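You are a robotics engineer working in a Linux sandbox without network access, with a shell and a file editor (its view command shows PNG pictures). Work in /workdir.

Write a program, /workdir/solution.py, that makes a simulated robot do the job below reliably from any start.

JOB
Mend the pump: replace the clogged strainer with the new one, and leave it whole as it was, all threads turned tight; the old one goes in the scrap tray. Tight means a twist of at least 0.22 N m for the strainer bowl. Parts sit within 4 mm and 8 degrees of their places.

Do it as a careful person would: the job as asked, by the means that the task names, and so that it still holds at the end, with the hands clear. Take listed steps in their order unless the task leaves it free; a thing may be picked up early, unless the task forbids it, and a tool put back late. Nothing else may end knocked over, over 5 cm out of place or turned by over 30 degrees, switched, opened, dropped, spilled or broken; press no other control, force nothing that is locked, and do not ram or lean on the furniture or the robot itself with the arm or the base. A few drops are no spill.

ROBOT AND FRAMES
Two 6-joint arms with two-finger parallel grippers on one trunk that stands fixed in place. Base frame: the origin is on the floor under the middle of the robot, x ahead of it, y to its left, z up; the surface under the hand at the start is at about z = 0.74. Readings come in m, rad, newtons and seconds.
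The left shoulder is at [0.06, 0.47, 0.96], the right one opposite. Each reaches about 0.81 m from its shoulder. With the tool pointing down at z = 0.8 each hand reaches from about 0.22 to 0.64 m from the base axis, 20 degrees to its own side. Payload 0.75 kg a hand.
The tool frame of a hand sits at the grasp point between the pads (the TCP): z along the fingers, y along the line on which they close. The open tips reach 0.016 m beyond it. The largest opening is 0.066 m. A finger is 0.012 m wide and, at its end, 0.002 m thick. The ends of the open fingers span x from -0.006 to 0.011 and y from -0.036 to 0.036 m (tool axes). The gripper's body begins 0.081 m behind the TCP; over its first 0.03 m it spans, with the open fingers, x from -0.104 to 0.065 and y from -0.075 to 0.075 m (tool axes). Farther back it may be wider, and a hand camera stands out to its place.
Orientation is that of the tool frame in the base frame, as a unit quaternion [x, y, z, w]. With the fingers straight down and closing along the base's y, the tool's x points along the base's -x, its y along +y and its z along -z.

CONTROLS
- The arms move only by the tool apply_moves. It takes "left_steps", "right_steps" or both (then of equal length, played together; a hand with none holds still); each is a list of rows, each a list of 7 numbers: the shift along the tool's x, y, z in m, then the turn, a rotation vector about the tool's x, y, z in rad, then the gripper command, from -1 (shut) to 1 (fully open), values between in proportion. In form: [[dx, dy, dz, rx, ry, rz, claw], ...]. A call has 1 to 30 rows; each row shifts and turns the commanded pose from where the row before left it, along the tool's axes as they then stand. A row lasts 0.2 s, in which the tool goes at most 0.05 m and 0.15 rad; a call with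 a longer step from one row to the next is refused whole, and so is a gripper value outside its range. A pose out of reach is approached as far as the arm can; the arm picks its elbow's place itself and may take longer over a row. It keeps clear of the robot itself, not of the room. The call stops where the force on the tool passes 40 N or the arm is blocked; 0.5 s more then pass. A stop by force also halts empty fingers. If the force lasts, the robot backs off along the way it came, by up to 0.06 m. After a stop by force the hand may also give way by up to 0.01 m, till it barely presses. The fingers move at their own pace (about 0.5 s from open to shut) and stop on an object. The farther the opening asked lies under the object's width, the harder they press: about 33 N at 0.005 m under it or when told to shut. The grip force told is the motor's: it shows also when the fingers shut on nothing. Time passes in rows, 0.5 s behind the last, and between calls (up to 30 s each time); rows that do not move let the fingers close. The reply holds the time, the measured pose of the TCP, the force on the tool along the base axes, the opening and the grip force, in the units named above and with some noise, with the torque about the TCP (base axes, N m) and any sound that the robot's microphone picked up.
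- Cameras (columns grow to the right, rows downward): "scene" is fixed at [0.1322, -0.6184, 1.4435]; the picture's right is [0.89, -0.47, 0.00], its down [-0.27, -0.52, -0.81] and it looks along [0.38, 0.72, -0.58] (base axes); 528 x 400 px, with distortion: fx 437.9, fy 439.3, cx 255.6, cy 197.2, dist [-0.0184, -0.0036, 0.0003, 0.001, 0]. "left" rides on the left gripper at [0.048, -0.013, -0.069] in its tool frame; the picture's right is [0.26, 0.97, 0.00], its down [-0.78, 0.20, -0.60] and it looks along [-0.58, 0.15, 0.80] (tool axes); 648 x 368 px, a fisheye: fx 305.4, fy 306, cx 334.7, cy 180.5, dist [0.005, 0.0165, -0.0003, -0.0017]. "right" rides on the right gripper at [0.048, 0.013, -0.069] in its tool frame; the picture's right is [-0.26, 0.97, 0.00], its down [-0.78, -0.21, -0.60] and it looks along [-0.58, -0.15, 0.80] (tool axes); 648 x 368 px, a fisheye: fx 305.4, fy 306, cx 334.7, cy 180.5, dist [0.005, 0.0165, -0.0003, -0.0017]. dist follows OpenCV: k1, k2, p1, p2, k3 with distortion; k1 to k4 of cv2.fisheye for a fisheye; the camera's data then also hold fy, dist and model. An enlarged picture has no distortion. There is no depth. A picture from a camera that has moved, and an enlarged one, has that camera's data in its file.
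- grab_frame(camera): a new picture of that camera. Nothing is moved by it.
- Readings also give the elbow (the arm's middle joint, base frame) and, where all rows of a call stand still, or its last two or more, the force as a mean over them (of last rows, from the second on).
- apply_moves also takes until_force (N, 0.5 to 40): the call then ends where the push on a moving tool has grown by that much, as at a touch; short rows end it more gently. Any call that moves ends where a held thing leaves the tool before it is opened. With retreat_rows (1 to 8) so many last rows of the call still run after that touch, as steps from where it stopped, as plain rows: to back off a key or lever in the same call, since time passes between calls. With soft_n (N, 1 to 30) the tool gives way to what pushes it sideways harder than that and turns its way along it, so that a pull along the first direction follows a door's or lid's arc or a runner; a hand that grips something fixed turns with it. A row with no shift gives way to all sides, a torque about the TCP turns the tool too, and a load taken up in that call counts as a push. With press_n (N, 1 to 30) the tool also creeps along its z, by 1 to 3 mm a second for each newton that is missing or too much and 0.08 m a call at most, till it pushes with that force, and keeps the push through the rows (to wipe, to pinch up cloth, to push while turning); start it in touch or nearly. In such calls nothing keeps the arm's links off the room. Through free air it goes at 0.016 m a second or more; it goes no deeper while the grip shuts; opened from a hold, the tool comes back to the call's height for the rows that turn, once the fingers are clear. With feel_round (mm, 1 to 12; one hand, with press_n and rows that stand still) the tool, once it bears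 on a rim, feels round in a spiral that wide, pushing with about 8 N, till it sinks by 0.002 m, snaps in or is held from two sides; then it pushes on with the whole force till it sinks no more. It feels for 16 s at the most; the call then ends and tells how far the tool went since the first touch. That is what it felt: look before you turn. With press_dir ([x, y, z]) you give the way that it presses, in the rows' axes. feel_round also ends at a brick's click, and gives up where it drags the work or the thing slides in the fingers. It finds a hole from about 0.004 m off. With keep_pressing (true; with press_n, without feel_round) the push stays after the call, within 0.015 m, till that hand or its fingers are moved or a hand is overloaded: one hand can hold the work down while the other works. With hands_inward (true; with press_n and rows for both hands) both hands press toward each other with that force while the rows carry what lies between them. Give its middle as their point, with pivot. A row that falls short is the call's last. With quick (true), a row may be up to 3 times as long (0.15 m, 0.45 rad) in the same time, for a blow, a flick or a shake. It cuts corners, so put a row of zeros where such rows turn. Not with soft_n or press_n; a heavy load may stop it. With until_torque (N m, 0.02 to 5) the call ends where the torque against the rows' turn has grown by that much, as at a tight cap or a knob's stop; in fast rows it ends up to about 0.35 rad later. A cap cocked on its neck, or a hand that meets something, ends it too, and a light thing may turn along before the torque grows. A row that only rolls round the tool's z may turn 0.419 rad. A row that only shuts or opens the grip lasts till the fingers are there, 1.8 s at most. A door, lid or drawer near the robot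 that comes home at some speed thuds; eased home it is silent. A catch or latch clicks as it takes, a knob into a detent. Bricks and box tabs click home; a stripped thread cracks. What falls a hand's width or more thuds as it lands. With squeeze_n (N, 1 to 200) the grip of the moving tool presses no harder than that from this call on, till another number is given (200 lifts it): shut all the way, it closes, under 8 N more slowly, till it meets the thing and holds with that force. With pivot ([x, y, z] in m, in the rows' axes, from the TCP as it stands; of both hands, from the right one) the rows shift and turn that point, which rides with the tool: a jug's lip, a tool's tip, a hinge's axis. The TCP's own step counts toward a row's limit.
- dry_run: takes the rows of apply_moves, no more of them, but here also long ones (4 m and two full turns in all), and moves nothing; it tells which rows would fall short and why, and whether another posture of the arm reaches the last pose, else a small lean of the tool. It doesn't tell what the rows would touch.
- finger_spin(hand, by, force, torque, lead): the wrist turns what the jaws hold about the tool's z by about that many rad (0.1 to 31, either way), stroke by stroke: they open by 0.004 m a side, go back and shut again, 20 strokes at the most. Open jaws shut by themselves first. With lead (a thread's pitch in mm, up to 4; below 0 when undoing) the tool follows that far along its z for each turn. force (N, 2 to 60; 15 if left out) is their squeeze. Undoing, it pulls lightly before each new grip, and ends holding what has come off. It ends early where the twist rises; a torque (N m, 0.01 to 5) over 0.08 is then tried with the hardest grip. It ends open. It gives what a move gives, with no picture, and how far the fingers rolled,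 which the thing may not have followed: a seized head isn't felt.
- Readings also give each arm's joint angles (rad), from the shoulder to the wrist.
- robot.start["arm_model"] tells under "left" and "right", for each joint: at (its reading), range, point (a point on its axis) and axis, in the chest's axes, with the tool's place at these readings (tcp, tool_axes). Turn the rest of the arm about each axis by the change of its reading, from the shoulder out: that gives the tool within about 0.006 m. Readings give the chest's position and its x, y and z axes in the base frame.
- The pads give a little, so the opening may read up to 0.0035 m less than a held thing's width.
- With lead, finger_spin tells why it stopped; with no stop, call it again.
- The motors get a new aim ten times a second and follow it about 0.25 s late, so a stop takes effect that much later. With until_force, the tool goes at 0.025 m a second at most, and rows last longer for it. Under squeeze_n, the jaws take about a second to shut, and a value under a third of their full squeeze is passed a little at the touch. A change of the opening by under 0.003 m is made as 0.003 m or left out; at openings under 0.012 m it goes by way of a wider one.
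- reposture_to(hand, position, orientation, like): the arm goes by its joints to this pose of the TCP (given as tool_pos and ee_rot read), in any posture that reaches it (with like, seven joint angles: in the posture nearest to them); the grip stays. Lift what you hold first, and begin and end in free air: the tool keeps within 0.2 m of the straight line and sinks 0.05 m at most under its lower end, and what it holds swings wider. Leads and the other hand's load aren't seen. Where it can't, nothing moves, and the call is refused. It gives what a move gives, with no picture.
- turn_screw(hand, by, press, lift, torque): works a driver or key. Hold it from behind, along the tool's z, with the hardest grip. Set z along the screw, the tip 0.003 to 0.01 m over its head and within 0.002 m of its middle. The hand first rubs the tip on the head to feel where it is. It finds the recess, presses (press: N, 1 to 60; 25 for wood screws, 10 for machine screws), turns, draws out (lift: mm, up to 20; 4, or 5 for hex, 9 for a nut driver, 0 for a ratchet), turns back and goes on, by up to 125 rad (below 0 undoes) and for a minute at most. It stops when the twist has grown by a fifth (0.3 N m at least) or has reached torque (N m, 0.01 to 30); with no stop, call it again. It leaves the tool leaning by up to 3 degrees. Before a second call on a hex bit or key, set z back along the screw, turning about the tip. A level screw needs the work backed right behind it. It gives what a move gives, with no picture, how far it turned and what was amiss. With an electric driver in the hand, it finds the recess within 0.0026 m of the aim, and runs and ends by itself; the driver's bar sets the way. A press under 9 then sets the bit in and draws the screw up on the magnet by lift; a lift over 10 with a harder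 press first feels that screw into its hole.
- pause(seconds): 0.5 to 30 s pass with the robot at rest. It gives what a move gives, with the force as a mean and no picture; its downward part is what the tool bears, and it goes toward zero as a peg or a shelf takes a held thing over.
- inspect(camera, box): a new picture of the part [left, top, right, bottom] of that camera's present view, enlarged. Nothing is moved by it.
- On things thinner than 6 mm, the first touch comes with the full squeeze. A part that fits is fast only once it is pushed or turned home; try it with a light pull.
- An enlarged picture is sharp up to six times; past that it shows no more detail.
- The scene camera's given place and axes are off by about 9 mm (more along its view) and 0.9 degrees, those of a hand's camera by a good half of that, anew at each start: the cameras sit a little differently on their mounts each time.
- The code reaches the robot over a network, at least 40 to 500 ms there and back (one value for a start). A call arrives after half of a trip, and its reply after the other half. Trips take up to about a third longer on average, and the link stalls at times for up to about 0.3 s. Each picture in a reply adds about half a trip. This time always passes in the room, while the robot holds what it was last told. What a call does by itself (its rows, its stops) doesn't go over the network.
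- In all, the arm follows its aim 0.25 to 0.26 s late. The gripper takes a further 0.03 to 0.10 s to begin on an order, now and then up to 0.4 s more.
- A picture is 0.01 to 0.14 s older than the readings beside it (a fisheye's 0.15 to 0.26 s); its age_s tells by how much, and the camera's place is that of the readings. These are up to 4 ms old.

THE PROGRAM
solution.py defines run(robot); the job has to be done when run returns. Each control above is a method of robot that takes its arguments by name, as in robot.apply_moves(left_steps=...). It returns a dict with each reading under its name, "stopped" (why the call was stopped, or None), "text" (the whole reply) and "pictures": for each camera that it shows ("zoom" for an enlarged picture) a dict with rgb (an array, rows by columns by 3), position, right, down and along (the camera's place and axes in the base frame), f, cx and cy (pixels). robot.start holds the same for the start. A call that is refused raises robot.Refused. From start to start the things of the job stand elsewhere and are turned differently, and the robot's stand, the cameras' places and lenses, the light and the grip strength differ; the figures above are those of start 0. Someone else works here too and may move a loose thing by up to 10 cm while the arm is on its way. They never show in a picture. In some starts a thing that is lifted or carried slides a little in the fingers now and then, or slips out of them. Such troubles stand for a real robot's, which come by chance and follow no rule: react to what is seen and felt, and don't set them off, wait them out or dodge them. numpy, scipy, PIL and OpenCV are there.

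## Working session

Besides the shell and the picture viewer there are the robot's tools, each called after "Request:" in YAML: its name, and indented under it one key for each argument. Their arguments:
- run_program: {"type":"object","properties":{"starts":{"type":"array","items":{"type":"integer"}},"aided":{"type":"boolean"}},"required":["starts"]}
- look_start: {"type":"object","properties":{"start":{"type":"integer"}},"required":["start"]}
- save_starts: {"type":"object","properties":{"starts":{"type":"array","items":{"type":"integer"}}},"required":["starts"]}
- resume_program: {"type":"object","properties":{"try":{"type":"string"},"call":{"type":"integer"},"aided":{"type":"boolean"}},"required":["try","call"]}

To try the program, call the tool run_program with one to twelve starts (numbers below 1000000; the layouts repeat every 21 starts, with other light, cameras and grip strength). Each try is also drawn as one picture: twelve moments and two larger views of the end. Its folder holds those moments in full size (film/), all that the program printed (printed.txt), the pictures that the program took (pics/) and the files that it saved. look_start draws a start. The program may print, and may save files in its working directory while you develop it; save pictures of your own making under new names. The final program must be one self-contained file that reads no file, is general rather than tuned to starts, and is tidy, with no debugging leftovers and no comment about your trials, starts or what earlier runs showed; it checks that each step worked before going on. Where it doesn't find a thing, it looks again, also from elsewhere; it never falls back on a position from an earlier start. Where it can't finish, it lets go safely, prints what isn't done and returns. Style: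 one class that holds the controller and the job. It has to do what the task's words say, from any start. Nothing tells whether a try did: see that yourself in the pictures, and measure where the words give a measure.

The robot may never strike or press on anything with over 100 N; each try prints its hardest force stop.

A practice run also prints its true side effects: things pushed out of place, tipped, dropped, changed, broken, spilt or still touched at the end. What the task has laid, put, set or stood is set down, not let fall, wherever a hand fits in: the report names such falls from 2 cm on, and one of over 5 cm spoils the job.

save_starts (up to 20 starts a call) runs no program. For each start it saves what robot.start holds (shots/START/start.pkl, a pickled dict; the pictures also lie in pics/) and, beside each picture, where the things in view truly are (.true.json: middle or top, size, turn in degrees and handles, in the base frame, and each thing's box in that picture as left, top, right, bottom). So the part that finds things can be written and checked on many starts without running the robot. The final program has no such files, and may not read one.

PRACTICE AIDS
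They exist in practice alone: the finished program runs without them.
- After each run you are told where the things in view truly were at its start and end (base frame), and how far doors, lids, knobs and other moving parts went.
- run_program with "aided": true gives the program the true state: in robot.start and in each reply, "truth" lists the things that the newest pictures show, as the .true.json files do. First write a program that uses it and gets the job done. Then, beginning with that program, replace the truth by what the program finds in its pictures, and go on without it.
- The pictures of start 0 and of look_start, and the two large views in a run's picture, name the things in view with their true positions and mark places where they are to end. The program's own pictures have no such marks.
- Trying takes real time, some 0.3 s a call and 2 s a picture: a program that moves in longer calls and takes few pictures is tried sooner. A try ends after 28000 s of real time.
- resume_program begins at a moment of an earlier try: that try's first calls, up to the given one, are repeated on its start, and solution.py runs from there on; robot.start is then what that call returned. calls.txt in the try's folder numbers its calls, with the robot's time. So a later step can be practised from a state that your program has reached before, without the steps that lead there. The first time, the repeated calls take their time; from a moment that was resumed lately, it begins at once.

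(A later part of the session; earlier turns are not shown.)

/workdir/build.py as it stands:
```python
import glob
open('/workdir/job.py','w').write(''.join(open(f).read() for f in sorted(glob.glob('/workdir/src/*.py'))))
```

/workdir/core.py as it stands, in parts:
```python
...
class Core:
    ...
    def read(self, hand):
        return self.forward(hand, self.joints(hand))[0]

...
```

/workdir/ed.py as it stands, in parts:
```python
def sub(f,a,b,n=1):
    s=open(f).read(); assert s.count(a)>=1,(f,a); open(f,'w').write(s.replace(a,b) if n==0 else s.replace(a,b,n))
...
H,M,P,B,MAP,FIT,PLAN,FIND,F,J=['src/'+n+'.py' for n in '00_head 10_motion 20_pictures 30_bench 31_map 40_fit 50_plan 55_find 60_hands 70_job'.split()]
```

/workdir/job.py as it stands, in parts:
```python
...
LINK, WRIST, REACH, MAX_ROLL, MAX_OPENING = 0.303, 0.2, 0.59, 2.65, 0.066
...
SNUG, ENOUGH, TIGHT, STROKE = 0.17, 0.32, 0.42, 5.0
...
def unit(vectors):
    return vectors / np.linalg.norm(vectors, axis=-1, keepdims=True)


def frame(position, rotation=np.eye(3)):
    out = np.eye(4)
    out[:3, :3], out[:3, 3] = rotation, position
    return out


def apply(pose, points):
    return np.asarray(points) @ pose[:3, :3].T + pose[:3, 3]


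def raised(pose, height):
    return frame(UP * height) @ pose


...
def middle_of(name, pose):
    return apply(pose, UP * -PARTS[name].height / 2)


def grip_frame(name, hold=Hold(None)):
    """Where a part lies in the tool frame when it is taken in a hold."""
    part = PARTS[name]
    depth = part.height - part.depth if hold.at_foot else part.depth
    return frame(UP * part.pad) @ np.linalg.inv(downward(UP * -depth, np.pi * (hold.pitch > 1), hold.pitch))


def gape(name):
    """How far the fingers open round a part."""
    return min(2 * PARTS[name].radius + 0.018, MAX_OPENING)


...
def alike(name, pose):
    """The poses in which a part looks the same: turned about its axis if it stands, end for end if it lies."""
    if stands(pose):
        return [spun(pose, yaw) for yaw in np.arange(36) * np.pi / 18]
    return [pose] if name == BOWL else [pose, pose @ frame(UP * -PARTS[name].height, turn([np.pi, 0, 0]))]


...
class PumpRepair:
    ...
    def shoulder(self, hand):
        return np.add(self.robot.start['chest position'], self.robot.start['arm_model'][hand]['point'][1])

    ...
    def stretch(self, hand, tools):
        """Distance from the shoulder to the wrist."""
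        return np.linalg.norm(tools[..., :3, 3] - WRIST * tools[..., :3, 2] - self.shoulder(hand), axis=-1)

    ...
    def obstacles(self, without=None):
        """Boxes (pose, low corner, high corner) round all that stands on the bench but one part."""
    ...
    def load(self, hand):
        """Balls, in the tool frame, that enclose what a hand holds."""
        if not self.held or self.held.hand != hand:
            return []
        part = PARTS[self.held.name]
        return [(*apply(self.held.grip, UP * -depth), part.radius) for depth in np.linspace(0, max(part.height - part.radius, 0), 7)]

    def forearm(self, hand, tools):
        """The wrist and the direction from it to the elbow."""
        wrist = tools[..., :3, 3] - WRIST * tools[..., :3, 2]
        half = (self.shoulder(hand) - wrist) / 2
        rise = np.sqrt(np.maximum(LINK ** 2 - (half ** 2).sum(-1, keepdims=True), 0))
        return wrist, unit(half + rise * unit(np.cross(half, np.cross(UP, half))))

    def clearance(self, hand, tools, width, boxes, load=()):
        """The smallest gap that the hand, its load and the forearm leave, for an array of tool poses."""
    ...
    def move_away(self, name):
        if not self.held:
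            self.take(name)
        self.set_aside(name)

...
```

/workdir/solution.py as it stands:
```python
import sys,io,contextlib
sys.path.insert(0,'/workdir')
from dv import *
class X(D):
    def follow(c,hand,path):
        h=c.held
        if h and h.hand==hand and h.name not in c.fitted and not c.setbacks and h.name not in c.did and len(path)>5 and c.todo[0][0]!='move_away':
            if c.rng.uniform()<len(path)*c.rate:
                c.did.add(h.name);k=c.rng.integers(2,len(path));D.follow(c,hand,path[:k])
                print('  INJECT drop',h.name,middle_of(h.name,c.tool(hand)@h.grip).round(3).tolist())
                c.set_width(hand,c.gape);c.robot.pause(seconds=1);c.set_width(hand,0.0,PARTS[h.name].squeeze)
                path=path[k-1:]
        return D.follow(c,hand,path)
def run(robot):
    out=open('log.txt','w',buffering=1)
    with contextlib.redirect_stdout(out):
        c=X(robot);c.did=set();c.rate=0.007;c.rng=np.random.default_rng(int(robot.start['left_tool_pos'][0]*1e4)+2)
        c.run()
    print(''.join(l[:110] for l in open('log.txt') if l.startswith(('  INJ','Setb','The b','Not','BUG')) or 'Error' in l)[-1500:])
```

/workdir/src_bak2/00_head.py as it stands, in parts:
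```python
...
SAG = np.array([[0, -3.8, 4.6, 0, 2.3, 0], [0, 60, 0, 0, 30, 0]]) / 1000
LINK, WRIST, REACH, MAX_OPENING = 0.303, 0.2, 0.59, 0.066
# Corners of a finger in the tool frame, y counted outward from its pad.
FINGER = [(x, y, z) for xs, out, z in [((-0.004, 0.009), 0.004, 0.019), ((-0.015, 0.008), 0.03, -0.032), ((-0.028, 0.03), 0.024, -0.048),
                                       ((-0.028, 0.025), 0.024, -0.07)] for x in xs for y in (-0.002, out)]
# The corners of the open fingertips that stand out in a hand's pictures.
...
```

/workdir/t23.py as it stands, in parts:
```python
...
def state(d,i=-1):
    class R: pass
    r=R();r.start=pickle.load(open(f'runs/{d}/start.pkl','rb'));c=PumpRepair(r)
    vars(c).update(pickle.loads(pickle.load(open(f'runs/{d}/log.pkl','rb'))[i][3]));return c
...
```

```bash
cd /workdir && for s in 73 76; do grep '    tw ' runs/066_start$s/log.txt | tail -1 | rev | cut -c1-260 | rev; done; echo; for d in runs/057_start*; do grep '    tw ' $d/log.txt | tail -1 | rev | cut -c1-200 | rev; done; grep -n "INJECT\|Setback" runs/066_start72/log.txt | head -20; cat t23.py; sed -n 80,140p dv.py
```

```text
9:Setback: the fingers are working off the bowl.
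33:  INJECT drop spring [0.388, 0.427, 0.917]
35:Setback: the spring slipped out of the fingers.
45:  INJECT drop sealing disc [0.414, 0.201, 0.888]
59:  INJECT drop old strainer [0.384, -0.077, 0.901]
61:Setback: the old strainer slipped out of the fingers.
94:Setback: the old strainer slipped out of the fingers.
121:Setback: the old strainer is not where it should be.
172:  INJECT drop new strainer [0.366, -0.029, 0.786]
212:Setback: the bowl is too near the spring.
230:Setback: neither hand can reach the spring.
240:Setback: neither hand can reach the spring.
250:Setback: neither hand can reach the spring.
260:Setback: neither hand can reach the spring.
270:Setback: neither hand can reach the spring.
280:Setback: neither hand can reach the spring.
290:Setback: neither hand can reach the spring.
300:Setback: neither hand can reach the spring.
310:Setback: neither hand can reach the spring.
from dv import *
def state(d,i=-1):
    class R: pass
    r=R();r.start=pickle.load(open(f'runs/{d}/start.pkl','rb'));c=PumpRepair(r)
    vars(c).update(pickle.loads(pickle.load(open(f'runs/{d}/log.pkl','rb'))[i][3]));return c
if __name__=='__main__':
  c=state('034_start5');p=c.where[DISC];print(p[:3,3],c.pump[:3,3])
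  for pitch in PITCHES:
    tools=np.array(alike(DISC,p))@np.linalg.inv(c.grip_frame(DISC,pitch));sw=np.array([tools,raised(tools,0.045),tools@frame(UP*-0.045)])
    bx=c.obstacles(DISC);g=np.array([c.clearance('left',sw,MAX_OPENING,[b]).min(0) for b in bx]);i=g.min(0).argmax()
    print(round(pitch,2),i,(g[:,i]*1e3).round())
        r=PumpRepair.lower(c,hand,goal)
        if r>0.004: print(f'      lag {r*1e3:.1f}')
        return r
    def steer_down(c,seat,start,trim):
        c.feet=[];foot=UP*-PARTS[c.held.name].height;low=c.lower
        def lower(hand,goal):
            r=low(hand,goal);m=apply(c.tool(hand)@c.held.grip-seat,foot)*1e3;c.feet.append(f'{m[0]:.1f},{m[1]:.1f}');return r
        c.__dict__['lower']=lower
        try: PumpRepair.steer_down(c,seat,start,trim)
        finally: del c.__dict__['lower'];print('    feet',' '.join(c.feet))
    def turn_bowl(c,angle,lift):
        r=PumpRepair.turn_bowl(c,angle,lift);c.tw=getattr(c,'tw',[])+[f'{r:.2f}/{(c.tool(c.main)-c.on_cap(c.wound))[2,3]*1e3:.0f}'];return r
    def flush(c):
        print('    tw',' '.join(getattr(c,'tw',[])));c.tw=[]
    def unscrew(c):
        try: return PumpRepair.unscrew(c)
        finally: c.flush()
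    def screw_down(c):
        try: return PumpRepair.screw_down(c)
        finally: c.flush()
def wrap(n):
    f=getattr(D,n)
    def g(c,*a,**k):
        c.mark(n+' '+' '.join(str(x) if not isinstance(x,np.ndarray) else str((x[:3,3] if x.ndim==2 else x).round(3).tolist()) for x in a if not isinstance(x,list)))
        return f(c,*a,**k)
    setattr(D,n,g)
for n in ['move_away','set_aside','scrap','refit','pick','put','slide_on','tighten','locate','locate_tray','recover','check_scrap']:
    if hasattr(D,n): wrap(n)
def guard(n):
    f=getattr(D,n)
    def g(c,*a):
        try: return f(c,*a)
        except RuntimeError: raise
        except Exception: print('BUG');traceback.print_exc(file=sys.stdout);raise
    setattr(D,n,g)
for n in ['move_away','calibrate_arm','find_things','set_aside','scrap','refit','tighten','recover','check_scrap','go_home']: guard(n)
def logged(c,todo=None):
    import contextlib
    with open('log.txt','w') as out, contextlib.redirect_stdout(out):
        if todo: c.todo=todo
        c.run()
    print(''.join(l[:150] for l in open('log.txt') if l.startswith(('  !!','Setb','The','Not','BUG')) or 'Error' in l)[-1000:])
def rest(step,name):
    t=[('set_aside', BOWL), ('set_aside', SPRING), ('set_aside', DISC), ('scrap', OLD),('refit', NEW), ('refit', DISC), ('refit', SPRING), ('refit', BOWL), ('tighten', BOWL), ('check_scrap', OLD)]
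    return t[t.index((step,name)):]
def scene(c,p,r=0.1,names=('strainer bowl','paint feed pump')):
    s=c.robot.start['pictures']['scene'];l=np.c_[s['right'],s['down'],s['along']].T@(np.array(p)-s['position'])
    u=l[:2]/l[2]*s['f']+[s['cx'],s['cy']];k=r/l[2]*s['f']
    c.robot.inspect(camera='scene',box=[int(x) for x in(max(0,u[0]-k),max(0,u[1]-k),u[0]+k,u[1]+k)])
    print('      ',[(n,t['centre'],t['yaw'],t['tilt']) for n in names for t in [c.robot.truth[n]]])bash: rev: command not found
bash: rev: command not found
bash: rev: command not found
bash: rev: command not found
bash: rev: command not found
bash: rev: command not found
bash: rev: command not found
bash: rev: command not found
bash: rev: command not found
bash: rev: command not found
bash: rev: command not found
bash: rev: command not found
bash: rev: command not found
bash: rev: command not found
bash: rev: command not found
bash: rev: command not found
bash: rev: command not found
bash: rev: command not found
bash: rev: command not found
bash: rev: command not found
bash: rev: command not found
bash: rev: command not found
bash: rev: command not found
bash: rev: command not found
bash: rev: command not found
bash: rev: command not found
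bash: rev: command not found
bash: rev: command not found
```

```bash
cd /workdir && ls runs/066_start72 | grep -v '^fit\|^top\|^lie' ; cat t34.py
```

```text
calls.txt
film
film.png
log.pkl
log.txt
pics
printed.txt
solution.py
start.pkl
survey.pkl
from t23 import *
c=state(sys.argv[1],int(sys.argv[2]));name=BOWL;p=c.where[name];print(p[:3,3],middle_of(name,p),p[:3,2],c.pump[:3,3])
for hand in ['left']:
  for way in [(SLANT,False),*product(ACROSS,(False,True))]:
        tools=np.array([p])@np.linalg.inv(grip_frame(BOWL,Hold(hand,*way)))
        swept=np.array([tools,raised(tools,0.045),tools@frame(UP*-0.045)])
        wrist,direction=c.forearm(hand,swept)
        bend,hinge=np.arccos(-(direction*swept[...,:3,2]).sum(-1)),unit(np.cross(swept[...,:3,2],direction))
        print(hand,way,'z',tools[0,:3,2],'str %.2f'%c.stretch(hand,swept).max(),'bend',bend.ravel(),'roll %.2f %.2f'%(np.arccos((hinge*unit(np.cross(UP,wrist-c.shoulder(hand)))).sum(-1)).max(),np.arccos((hinge*swept[...,:3,1]).sum(-1)).max()),'gap',np.array([c.clearance(hand,swept,gape(BOWL),[b]).min()*1e3 for b in c.obstacles(BOWL)[:7]]).round())
```

```bash
cd /workdir && for s in 73 76; do grep '    tw ' runs/066_start$s/log.txt | tail -1 | tail -c 240; done; echo; for d in runs/057_start*; do grep '    tw ' $d/log.txt | tail -1 | tail -c 170; done; sed -n 1,12p runs/066_start72/log.txt | cut -c1-700
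cat > t38.py <<'E'
from t23 import *
c=state(sys.argv[1],int(sys.argv[2]));name=SPRING;p=c.where[name];print(middle_of(name,p),p[:3,2],c.pump[:3,3],c.pump[:2,0],{k:v[:3,3] for k,v in c.where.items()})
print('in pump frame',apply(np.linalg.inv(c.pump),middle_of(name,p)))
for hand in ['left']:
  for way in [(SLANT,False),*product(ACROSS,(False,))]:
      for pp in alike(name,p):
        tools=np.array([pp])@np.linalg.inv(grip_frame(name,Hold(hand,*way)))
        swept=np.array([tools,raised(tools,0.045),tools@frame(UP*-0.045)])
        wrist,direction=c.forearm(hand,swept)
        bend,hinge=np.arccos(-(direction*swept[...,:3,2]).sum(-1)),unit(np.cross(swept[...,:3,2],direction))
        print(hand,way,'z',tools[0,:3,2],'str %.2f'%c.stretch(hand,swept).max(),'bend',bend.ravel(),'roll %.2f %.2f'%(np.arccos((hinge*unit(np.cross(UP,wrist-c.shoulder(hand)))).sum(-1)).max(),np.arccos((hinge*swept[...,:3,1]).sum(-1)).max()),'gap',np.array([c.clearance(hand,swept,gape(name),[b]).min()*1e3 for b in c.obstacles(name)[:7]]).round())
E
python3 t38.py 066_start72 -1
```

```text
0.01/-1 -0.02/0 0.01/0 0.04/1 0.09/0 0.08/-0 0.09/-0 -0.01/0 -0.01/-0 0.05/0 0.02/1 0.04/1 0.01/1 0.10/-0 -0.02/0 0.10/-0 0.03/0 -0.05/-0 0.03/0 0.01/0 0.14/-0 0.25/-0 0.29/-0 0.38/-0 0.39/-0 0.36/-0 0.33/-0 0.36/-0 0.38/-0 0.33/-0 0.69/-0
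02/-0 0.04/0 -0.01/-0 -0.05/-0 0.07/0 -0.10/0 0.01/-0 0.01/-0 0.01/-0 0.03/-0 0.00/-0 0.08/-0 0.07/-0 0.03/0 0.05/-0 -0.03/-0 0.03/0 0.04/0 0.09/0 -0.01/0 -0.05/0 0.08/1 0.26/0 0.26/0 0.32/0 0.34/0 0.33/0 0.37/0 0.30/0 0.38/0 0.41/0 0.75/0

-0.03/3 0.01/2 0.07/2 0.07/3 0.04/3 0.08/3 0.10/3 0.07/3 0.03/3 0.10/3 0.08/3 -0.02/3 0.05/3 0.06/3 0.32/3 0.31/3 0.40/2 0.18/2 0.40/2 0.40/2 0.38/3 0.39/2 0.37/3 0.47/2
3/2 0.01/2 -0.03/2 0.04/1 0.01/2 0.00/2 0.01/2 -0.02/2 0.01/2 0.05/2 0.03/1 0.02/1 -0.05/1 -0.06/1 -0.05/1 0.08/1 0.11/1 0.16/2 0.37/2 0.41/2 0.41/1 0.36/1 0.40/1 0.47/1
-0 0.10/0 0.04/0 0.08/0 0.05/1 0.14/-0 0.10/-0 0.11/-0 0.01/0 0.11/0 0.07/0 0.04/-0 -0.01/0 -0.03/0 0.04/0 0.09/-0 0.01/-0 -0.02/-0 0.12/1 0.25/-0 0.17/-0 0.36/0 0.43/-0
/3 0.01/3 0.06/3 0.03/2 0.07/3 0.00/3 -0.05/1 0.06/0 0.00/1 0.09/1 0.01/1 0.07/1 0.06/1 -0.02/1 0.04/0 0.02/0 0.03/1 0.11/1 0.28/-0 0.24/-0 0.29/0 0.30/-0 0.31/-0 0.44/1
/1 0.02/0 0.00/-0 0.07/-1 0.04/-0 0.05/-1 0.07/-1 0.11/-1 0.04/-1 0.03/-0 0.00/-1 0.01/-1 0.01/-1 0.07/-1 0.17/-1 0.26/-0 0.30/-1 0.30/-0 0.30/-0 0.41/-0 0.39/-1 0.42/-1
05/2 0.07/2 -0.01/2 -0.01/1 0.05/1 0.01/2 -0.02/2 -0.03/2 0.05/2 0.01/2 0.05/2 0.08/2 0.08/2 0.08/2 0.08/2 0.01/2 0.08/2 0.28/2 0.28/2 0.26/2 0.29/1 0.27/1 0.37/2 0.45/2
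1 0.10/-2 0.12/-1 0.01/-1 0.12/-1 0.11/-1 0.07/-1 0.07/-1 0.04/-1 0.14/-1 0.29/-1 0.25/-1 0.32/-1 0.35/-1 0.34/-1 0.33/-1 0.34/-1 0.29/-1 0.35/-1 0.41/-1 0.33/-1 0.46/-1
01/2 -0.03/2 -0.03/1 0.04/2 0.03/1 0.00/1 0.05/1 0.02/1 0.05/1 -0.01/1 -0.05/1 0.06/1 0.04/1 0.03/0 0.01/0 0.11/0 0.24/0 0.25/1 0.21/1 0.30/0 0.28/0 0.24/0 0.36/0 0.43/0
0.01/4 0.09/3 0.10/3 0.13/3 0.02/3 0.07/3 0.13/4 -0.01/4 0.09/4 0.04/4 0.11/4 0.06/4 0.08/4 0.09/5 0.00/5 0.09/4 0.06/4 -0.01/4 0.28/4 0.28/3 0.27/4 0.39/4 0.39/3 0.43/4
02/-1 0.03/-1 0.06/-1 0.02/-2 0.02/-2 0.09/-2 0.12/-1 -0.01/-1 -0.02/-1 0.03/-2 -0.02/-1 0.11/-1 -0.01/-2 0.02/-2 0.06/-2 0.13/-1 0.29/-1 0.27/-1 0.29/-1 0.10/-1 0.46/-1
0.04/-0 0.07/-0 0.06/-0 0.11/-0 0.04/0 0.11/0 0.05/0 -0.04/-0 0.08/-0 0.01/-0 0.01/-0 0.10/0 0.26/-1 0.27/-1 0.30/-0 0.33/-0 0.29/-1 0.35/-1 0.37/0 0.37/0 0.38/0 0.43/-1
1 0.07/0 0.01/-1 0.00/-1 0.05/-1 -0.07/-1 0.13/-1 0.15/-1 0.07/-0 0.03/-0 0.11/-0 0.07/-0 0.03/-1 0.09/-1 0.09/-0 0.14/-1 0.29/-1 0.34/-1 0.34/-1 0.39/-1 0.39/-1 0.42/-1
  cal left [ 1.54  0.03  0.02 -3.57  1.41 -1.7 ] [ 54.92 -21.56 -72.9 ] [ 47.1  -11.53 -69.32]
  cal right [ 0.91 -0.04 -0.29 -2.08 -1.33  1.78] [ 46.64  14.18 -68.79] [ 47.88  14.   -69.36]
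    pump [414. 200. 740.] -1 0.44
    top new strainer [362. -32. 810.] 0.63 n=24
[88] t=228 set_aside bowl
    fit#0 bowl q=0.84 c=0.97 d=[-1.4 -0.2  0.5] [-0.  0.] true[-7.2  0.7  0.5] tilt 0
      move err [-12.94  -8.54  -1.  ] F=[-11.1, -2.4, 3.4]
    tw 0.06/0 -0.00/1 0.07/0 0.12/0 0.08/-0 -0.02/-0 0.02/-0 0.12/-0 0.04/1 0.04/0 0.08/0 0.10/-0 0.10/0 0.04/-1 0.04/-1 0.10/0 0.03/0 0.04/-0 0.03/-1 0.13/0 -0.03/-1 0.10/-1 0.14/-0 0.06/-1 0.06/-1 0.05/-1 0.02/-0 -0.06/-1 0.07/1 0.06/0 -0.03/1 -0.01/1 -0.04/1
Setback: the fingers are working off the bowl.
[150] t=426 recover 
[152] t=429 set_aside bowl
    fit#1 bowl q=0.86 c=0.97 d=[ 0.4 -0.3  0.6] [-0.  0.] true[-6.9  0.3  0.7] tilt 0
[0.4  0.42 0.75] [-0.86  0.51  0.  ] [0.41 0.2  0.74] [ 1.   -0.02] {'spring': array([0.39, 0.42, 0.75]), 'old strainer': array([ 0.43, -0.21,  0.82]), 'bowl': array([0.3 , 0.18, 0.87])}
in pump frame [-0.02  0.22  0.01]
left (-0.75, False) z [ 0.63 -0.37 -0.68] str 0.22 bend [0.78 0.64 0.74] roll 2.45 3.09 gap [14. 14. 14. 14. 14. 14. 14.]
left (-0.75, False) z [-0.63  0.37 -0.68] str 0.52 bend [1.61 1.69 1.77] roll 0.19 2.95 gap [ 14.  14.  14. -50. -50.  14.  14.]
left (-1.57, False) z [ 0. -0. -1.] str 0.34 bend [0.59 0.73 0.73] roll 0.00 0.38 gap [ 38.  38.  38. -24.  -4.  38.  38.]
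left (-1.57, False) z [-0.  0. -1.] str 0.35 bend [0.6  0.74 0.74] roll 0.00 2.76 gap [38. 38. 38.  2. 22. 38. 38.]
left (1.57, False) z [ 0. -0. -1.] str 0.34 bend [0.59 0.73 0.73] roll 0.00 2.76 gap [38. 38. 38.  4. 24. 38. 38.]
left (1.57, False) z [-0.  0. -1.] str 0.35 bend [0.6  0.74 0.74] roll 0.00 0.38 gap [ 38.  38.  38. -26.  -6.  38.  38.]
left (-1.1, False) z [ 0.39 -0.23 -0.89] str 0.26 bend [0.24 0.25 0.25] roll 1.86 2.34 gap [35. 35. 35. 32. 35. 35. 35.]
left (-1.1, False) z [-0.39  0.23 -0.89] str 0.45 bend [1.2  1.3  1.33] roll 0.14 2.93 gap [ 35.  35.  35. -28. -32.  35.  35.]
left (1.1, False) z [ 0.39 -0.23 -0.89] str 0.26 bend [0.24 0.25 0.25] roll 1.86 1.55 gap [34. 36. 36. 36. 36. 36. 36.]
left (1.1, False) z [-0.39  0.23 -0.89] str 0.45 bend [1.2  1.3  1.33] roll 0.14 0.23 gap [ 36.  36.  36. -37. -37.  36.  36.]
left (-2.04, False) z [-0.39  0.23 -0.89] str 0.45 bend [1.19 1.29 1.33] roll 0.14 0.23 gap [ 36.  36.  36. -37. -37.  36.  36.]
left (-2.04, False) z [ 0.39 -0.23 -0.89] str 0.26 bend [0.23 0.25 0.25] roll 1.84 1.57 gap [36. 36. 36. 36. 36. 36. 36.]
left (2.04, False) z [-0.39  0.23 -0.89] str 0.45 bend [1.19 1.29 1.33] roll 0.14 2.93 gap [ 35.  35.  35. -28. -31.  35.  35.]
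left (2.04, False) z [ 0.39 -0.23 -0.89] str 0.26 bend [0.23 0.25 0.25] roll 1.84 2.31 gap [35. 35. 35. 30. 35. 35. 35.]
```

View /workdir/runs/066_start72/film.png

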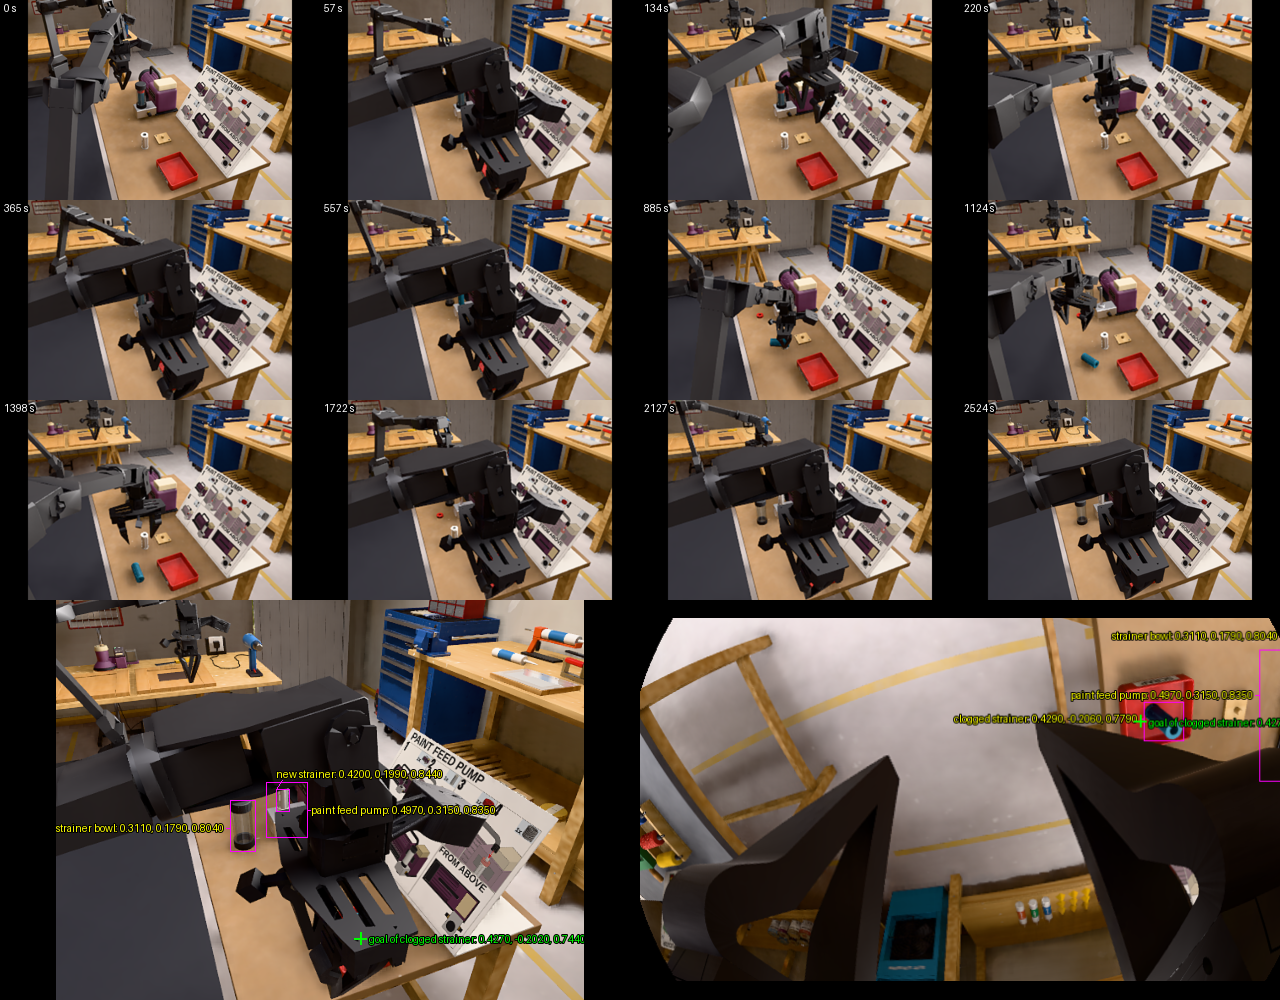

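```bash
cd /workdir && python3 - <<'E'
import pickle,numpy as np
s=pickle.load(open('runs/066_start72/start.pkl','rb'));print(np.round(s['arm_model']['left']['range'],2).tolist())
E
for s in 73 76; do n=$(grep -o '^\[[0-9]*\] t=[0-9]* check_scrap' runs/066_start$s/log.txt | tr -d '[' | cut -d']' -f1); awk -v n=$n 'NR>n-13 && NR<=n' runs/066_start$s/calls.txt | cut -c1-200; echo; done
```

```text
[[-3.05, 3.05], [-1.82, 1.22], [0.0, 0.0], [0.03, 3.11], [-3.05, 3.05], [-1.83, 2.2], [-3.05, 3.05]]
512 1415.7 s apply_moves
513 1417.4 s apply_moves
514 1419.1 s apply_moves
515 1420.8 s apply_moves
516 1422.5 s apply_moves
517 1424.2 s apply_moves
518 1425.9 s apply_moves
519 1427.6 s apply_moves
520 1429.3 s apply_moves
521 1431.4 s apply_moves
522 1434.3 s apply_moves
523 1435.7 s pause
524 1436.1 s inspect

484 1207.5 s apply_moves
485 1209.0 s apply_moves
486 1210.5 s apply_moves
487 1212.1 s apply_moves
488 1213.6 s apply_moves
489 1215.1 s apply_moves
490 1216.7 s apply_moves
491 1218.2 s apply_moves
492 1219.7 s apply_moves
493 1220.8 s apply_moves
494 1223.6 s apply_moves
495 1224.8 s pause
496 1225.0 s inspect
```

```bash
cd /workdir && rm -rf src_bak5 && cp -r src src_bak5 && cp job.py job_066.py && cat ed.py | head -20 && grep -n "MAX_ROLL\|def move_away\|step = 0.03" src/*.py && cat dev_r.py dev_r2.py && grep -n "^\[.*\(locate spring\|recover\|move_away\|refit spring\)\|Setback" runs/066_start72/log.txt | sed -n 14,34p
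```

```text
def sub(f,a,b,n=1):
    s=open(f).read(); assert s.count(a)>=1,(f,a); open(f,'w').write(s.replace(a,b) if n==0 else s.replace(a,b,n))
def cut(f,a,b,new):
    s=open(f).read(); i=s.index(a); j=s.index(b,i) if b else len(s); open(f,'w').write(s[:i]+new+s[j:])
H,M,P,B,MAP,FIT,PLAN,FIND,F,J=['src/'+n+'.py' for n in '00_head 10_motion 20_pictures 30_bench 31_map 40_fit 50_plan 55_find 60_hands 70_job'.split()]
src/00_head.py:23:LINK, WRIST, REACH, MAX_ROLL, MAX_OPENING = 0.303, 0.2, 0.59, 2.65, 0.066
src/50_plan.py:67:        usable = (usable & (rolls > np.cos(MAX_ROLL - spare))).all(0)
src/60_hands.py:211:            step = 0.03 if twist > SNUG else 0.2 if self.rise[BOWL] < 0.001 else STROKE / 8
src/70_job.py:37:    def move_away(self, name):
import sys
sys.path.insert(0,'/workdir')
from dv import *
def run(robot):
    d,step,name,n=open('/workdir/which').read().strip().split(',')
    c=D(robot,d)
    logged(c,rest(step,name)[:int(n)])
import sys
sys.path.insert(0,'/workdir')
from dv import *
def run(robot):
    d,step,name,n=open('/workdir/which').read().strip().split(',')
    c=D(robot,d);c.setbacks=max(c.setbacks,1)
    logged(c,rest(step,name)[:int(n)])
212:Setback: the bowl is too near the spring.
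213:[684] t=1892 recover 
214:[685] t=1895 move_away bowl
223:[710] t=1946 refit spring
224:[710] t=1946 locate spring left
230:Setback: neither hand can reach the spring.
231:[729] t=1996 recover 
232:[730] t=1999 refit spring
234:[734] t=2012 locate spring None
240:Setback: neither hand can reach the spring.
241:[753] t=2063 recover 
242:[754] t=2066 refit spring
244:[758] t=2076 locate spring None
250:Setback: neither hand can reach the spring.
251:[777] t=2127 recover 
252:[778] t=2129 refit spring
254:[782] t=2141 locate spring None
260:Setback: neither hand can reach the spring.
261:[801] t=2191 recover 
262:[802] t=2194 refit spring
264:[806] t=2207 locate spring None
```

```bash
cd /workdir && cat > e3.py <<'E'
from ed import *
sub(H,"LINK, WRIST, REACH, MAX_ROLL, MAX_OPENING = 0.303, 0.2, 0.59, 2.65, 0.066\n",
"LINK, WRIST, REACH, MAX_OPENING = 0.303, 0.2, 0.59, 0.066\n# How far the wrist may roll as a rule, and after a setback.\nMAX_ROLLS = (2.65, 2.85)\n")
sub(PLAN,"np.cos(MAX_ROLL - spare)","np.cos(MAX_ROLLS[self.setbacks > 0] - spare)")
sub(F,"step = 0.03 if twist > SNUG else","step = 0.015 if twist > ENOUGH else 0.03 if twist > SNUG else")
sub(J,"""    def move_away(self, name):
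        if not self.held:
""","""    def move_away(self, name):
        \"\"\"Set a part down farther from its neighbour, unless it cannot be taken itself.\"\"\"
        if not self.held and self.setbacks < 4:
""")
E
python3 e3.py && python3 build.py && cp dev_r2.py solution.py && echo "066_start72,refit,spring,9" > which
```

```text
(no output)
```

Request:
resume_program:
  try: "066_start72"
  call: 729
  aided: true

```text
start 72: the program ran to its end; ended at 2560 s after 236 calls; force stops 0; side effects: none; picture: runs/067_start72/film.png
truly, at the start (base frame, m): new strainer middle [0.36, -0.03, 0.775], turned -42.0 degrees; sealing disc middle [0.42, 0.2, 0.885], turned -90.0 degrees; strainer bowl middle [0.42, 0.2, 0.86], turned -90.0 degrees; clogged strainer middle [0.42, 0.2, 0.844], turned -90.0 degrees; scrap top [0.426, -0.199, 0.744], turned -87.0 degrees; scrap tray middle [0.426, -0.199, 0.755], turned -87.0 degrees; paint feed pump middle [0.497, 0.315, 0.835], turned -90.0 degrees
truly, at the end (base frame, m): new strainer middle [0.42, 0.199, 0.844], turned -21.0 degrees; strainer bowl middle [0.42, 0.2, 0.86], turned -25.0 degrees; clogged strainer middle [0.429, -0.206, 0.779], turned 106.0 degrees; scrap top [0.427, -0.202, 0.744], turned -88.0 degrees; paint feed pump middle [0.497, 0.315, 0.835], turned -90.0 degrees
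resume 1996.4 1996.6 recover 
The bowl is tight with 0.42 N m and stands -0.1 mm over its seat.
The pump is mended and the old strainer is in the scrap tray.
```

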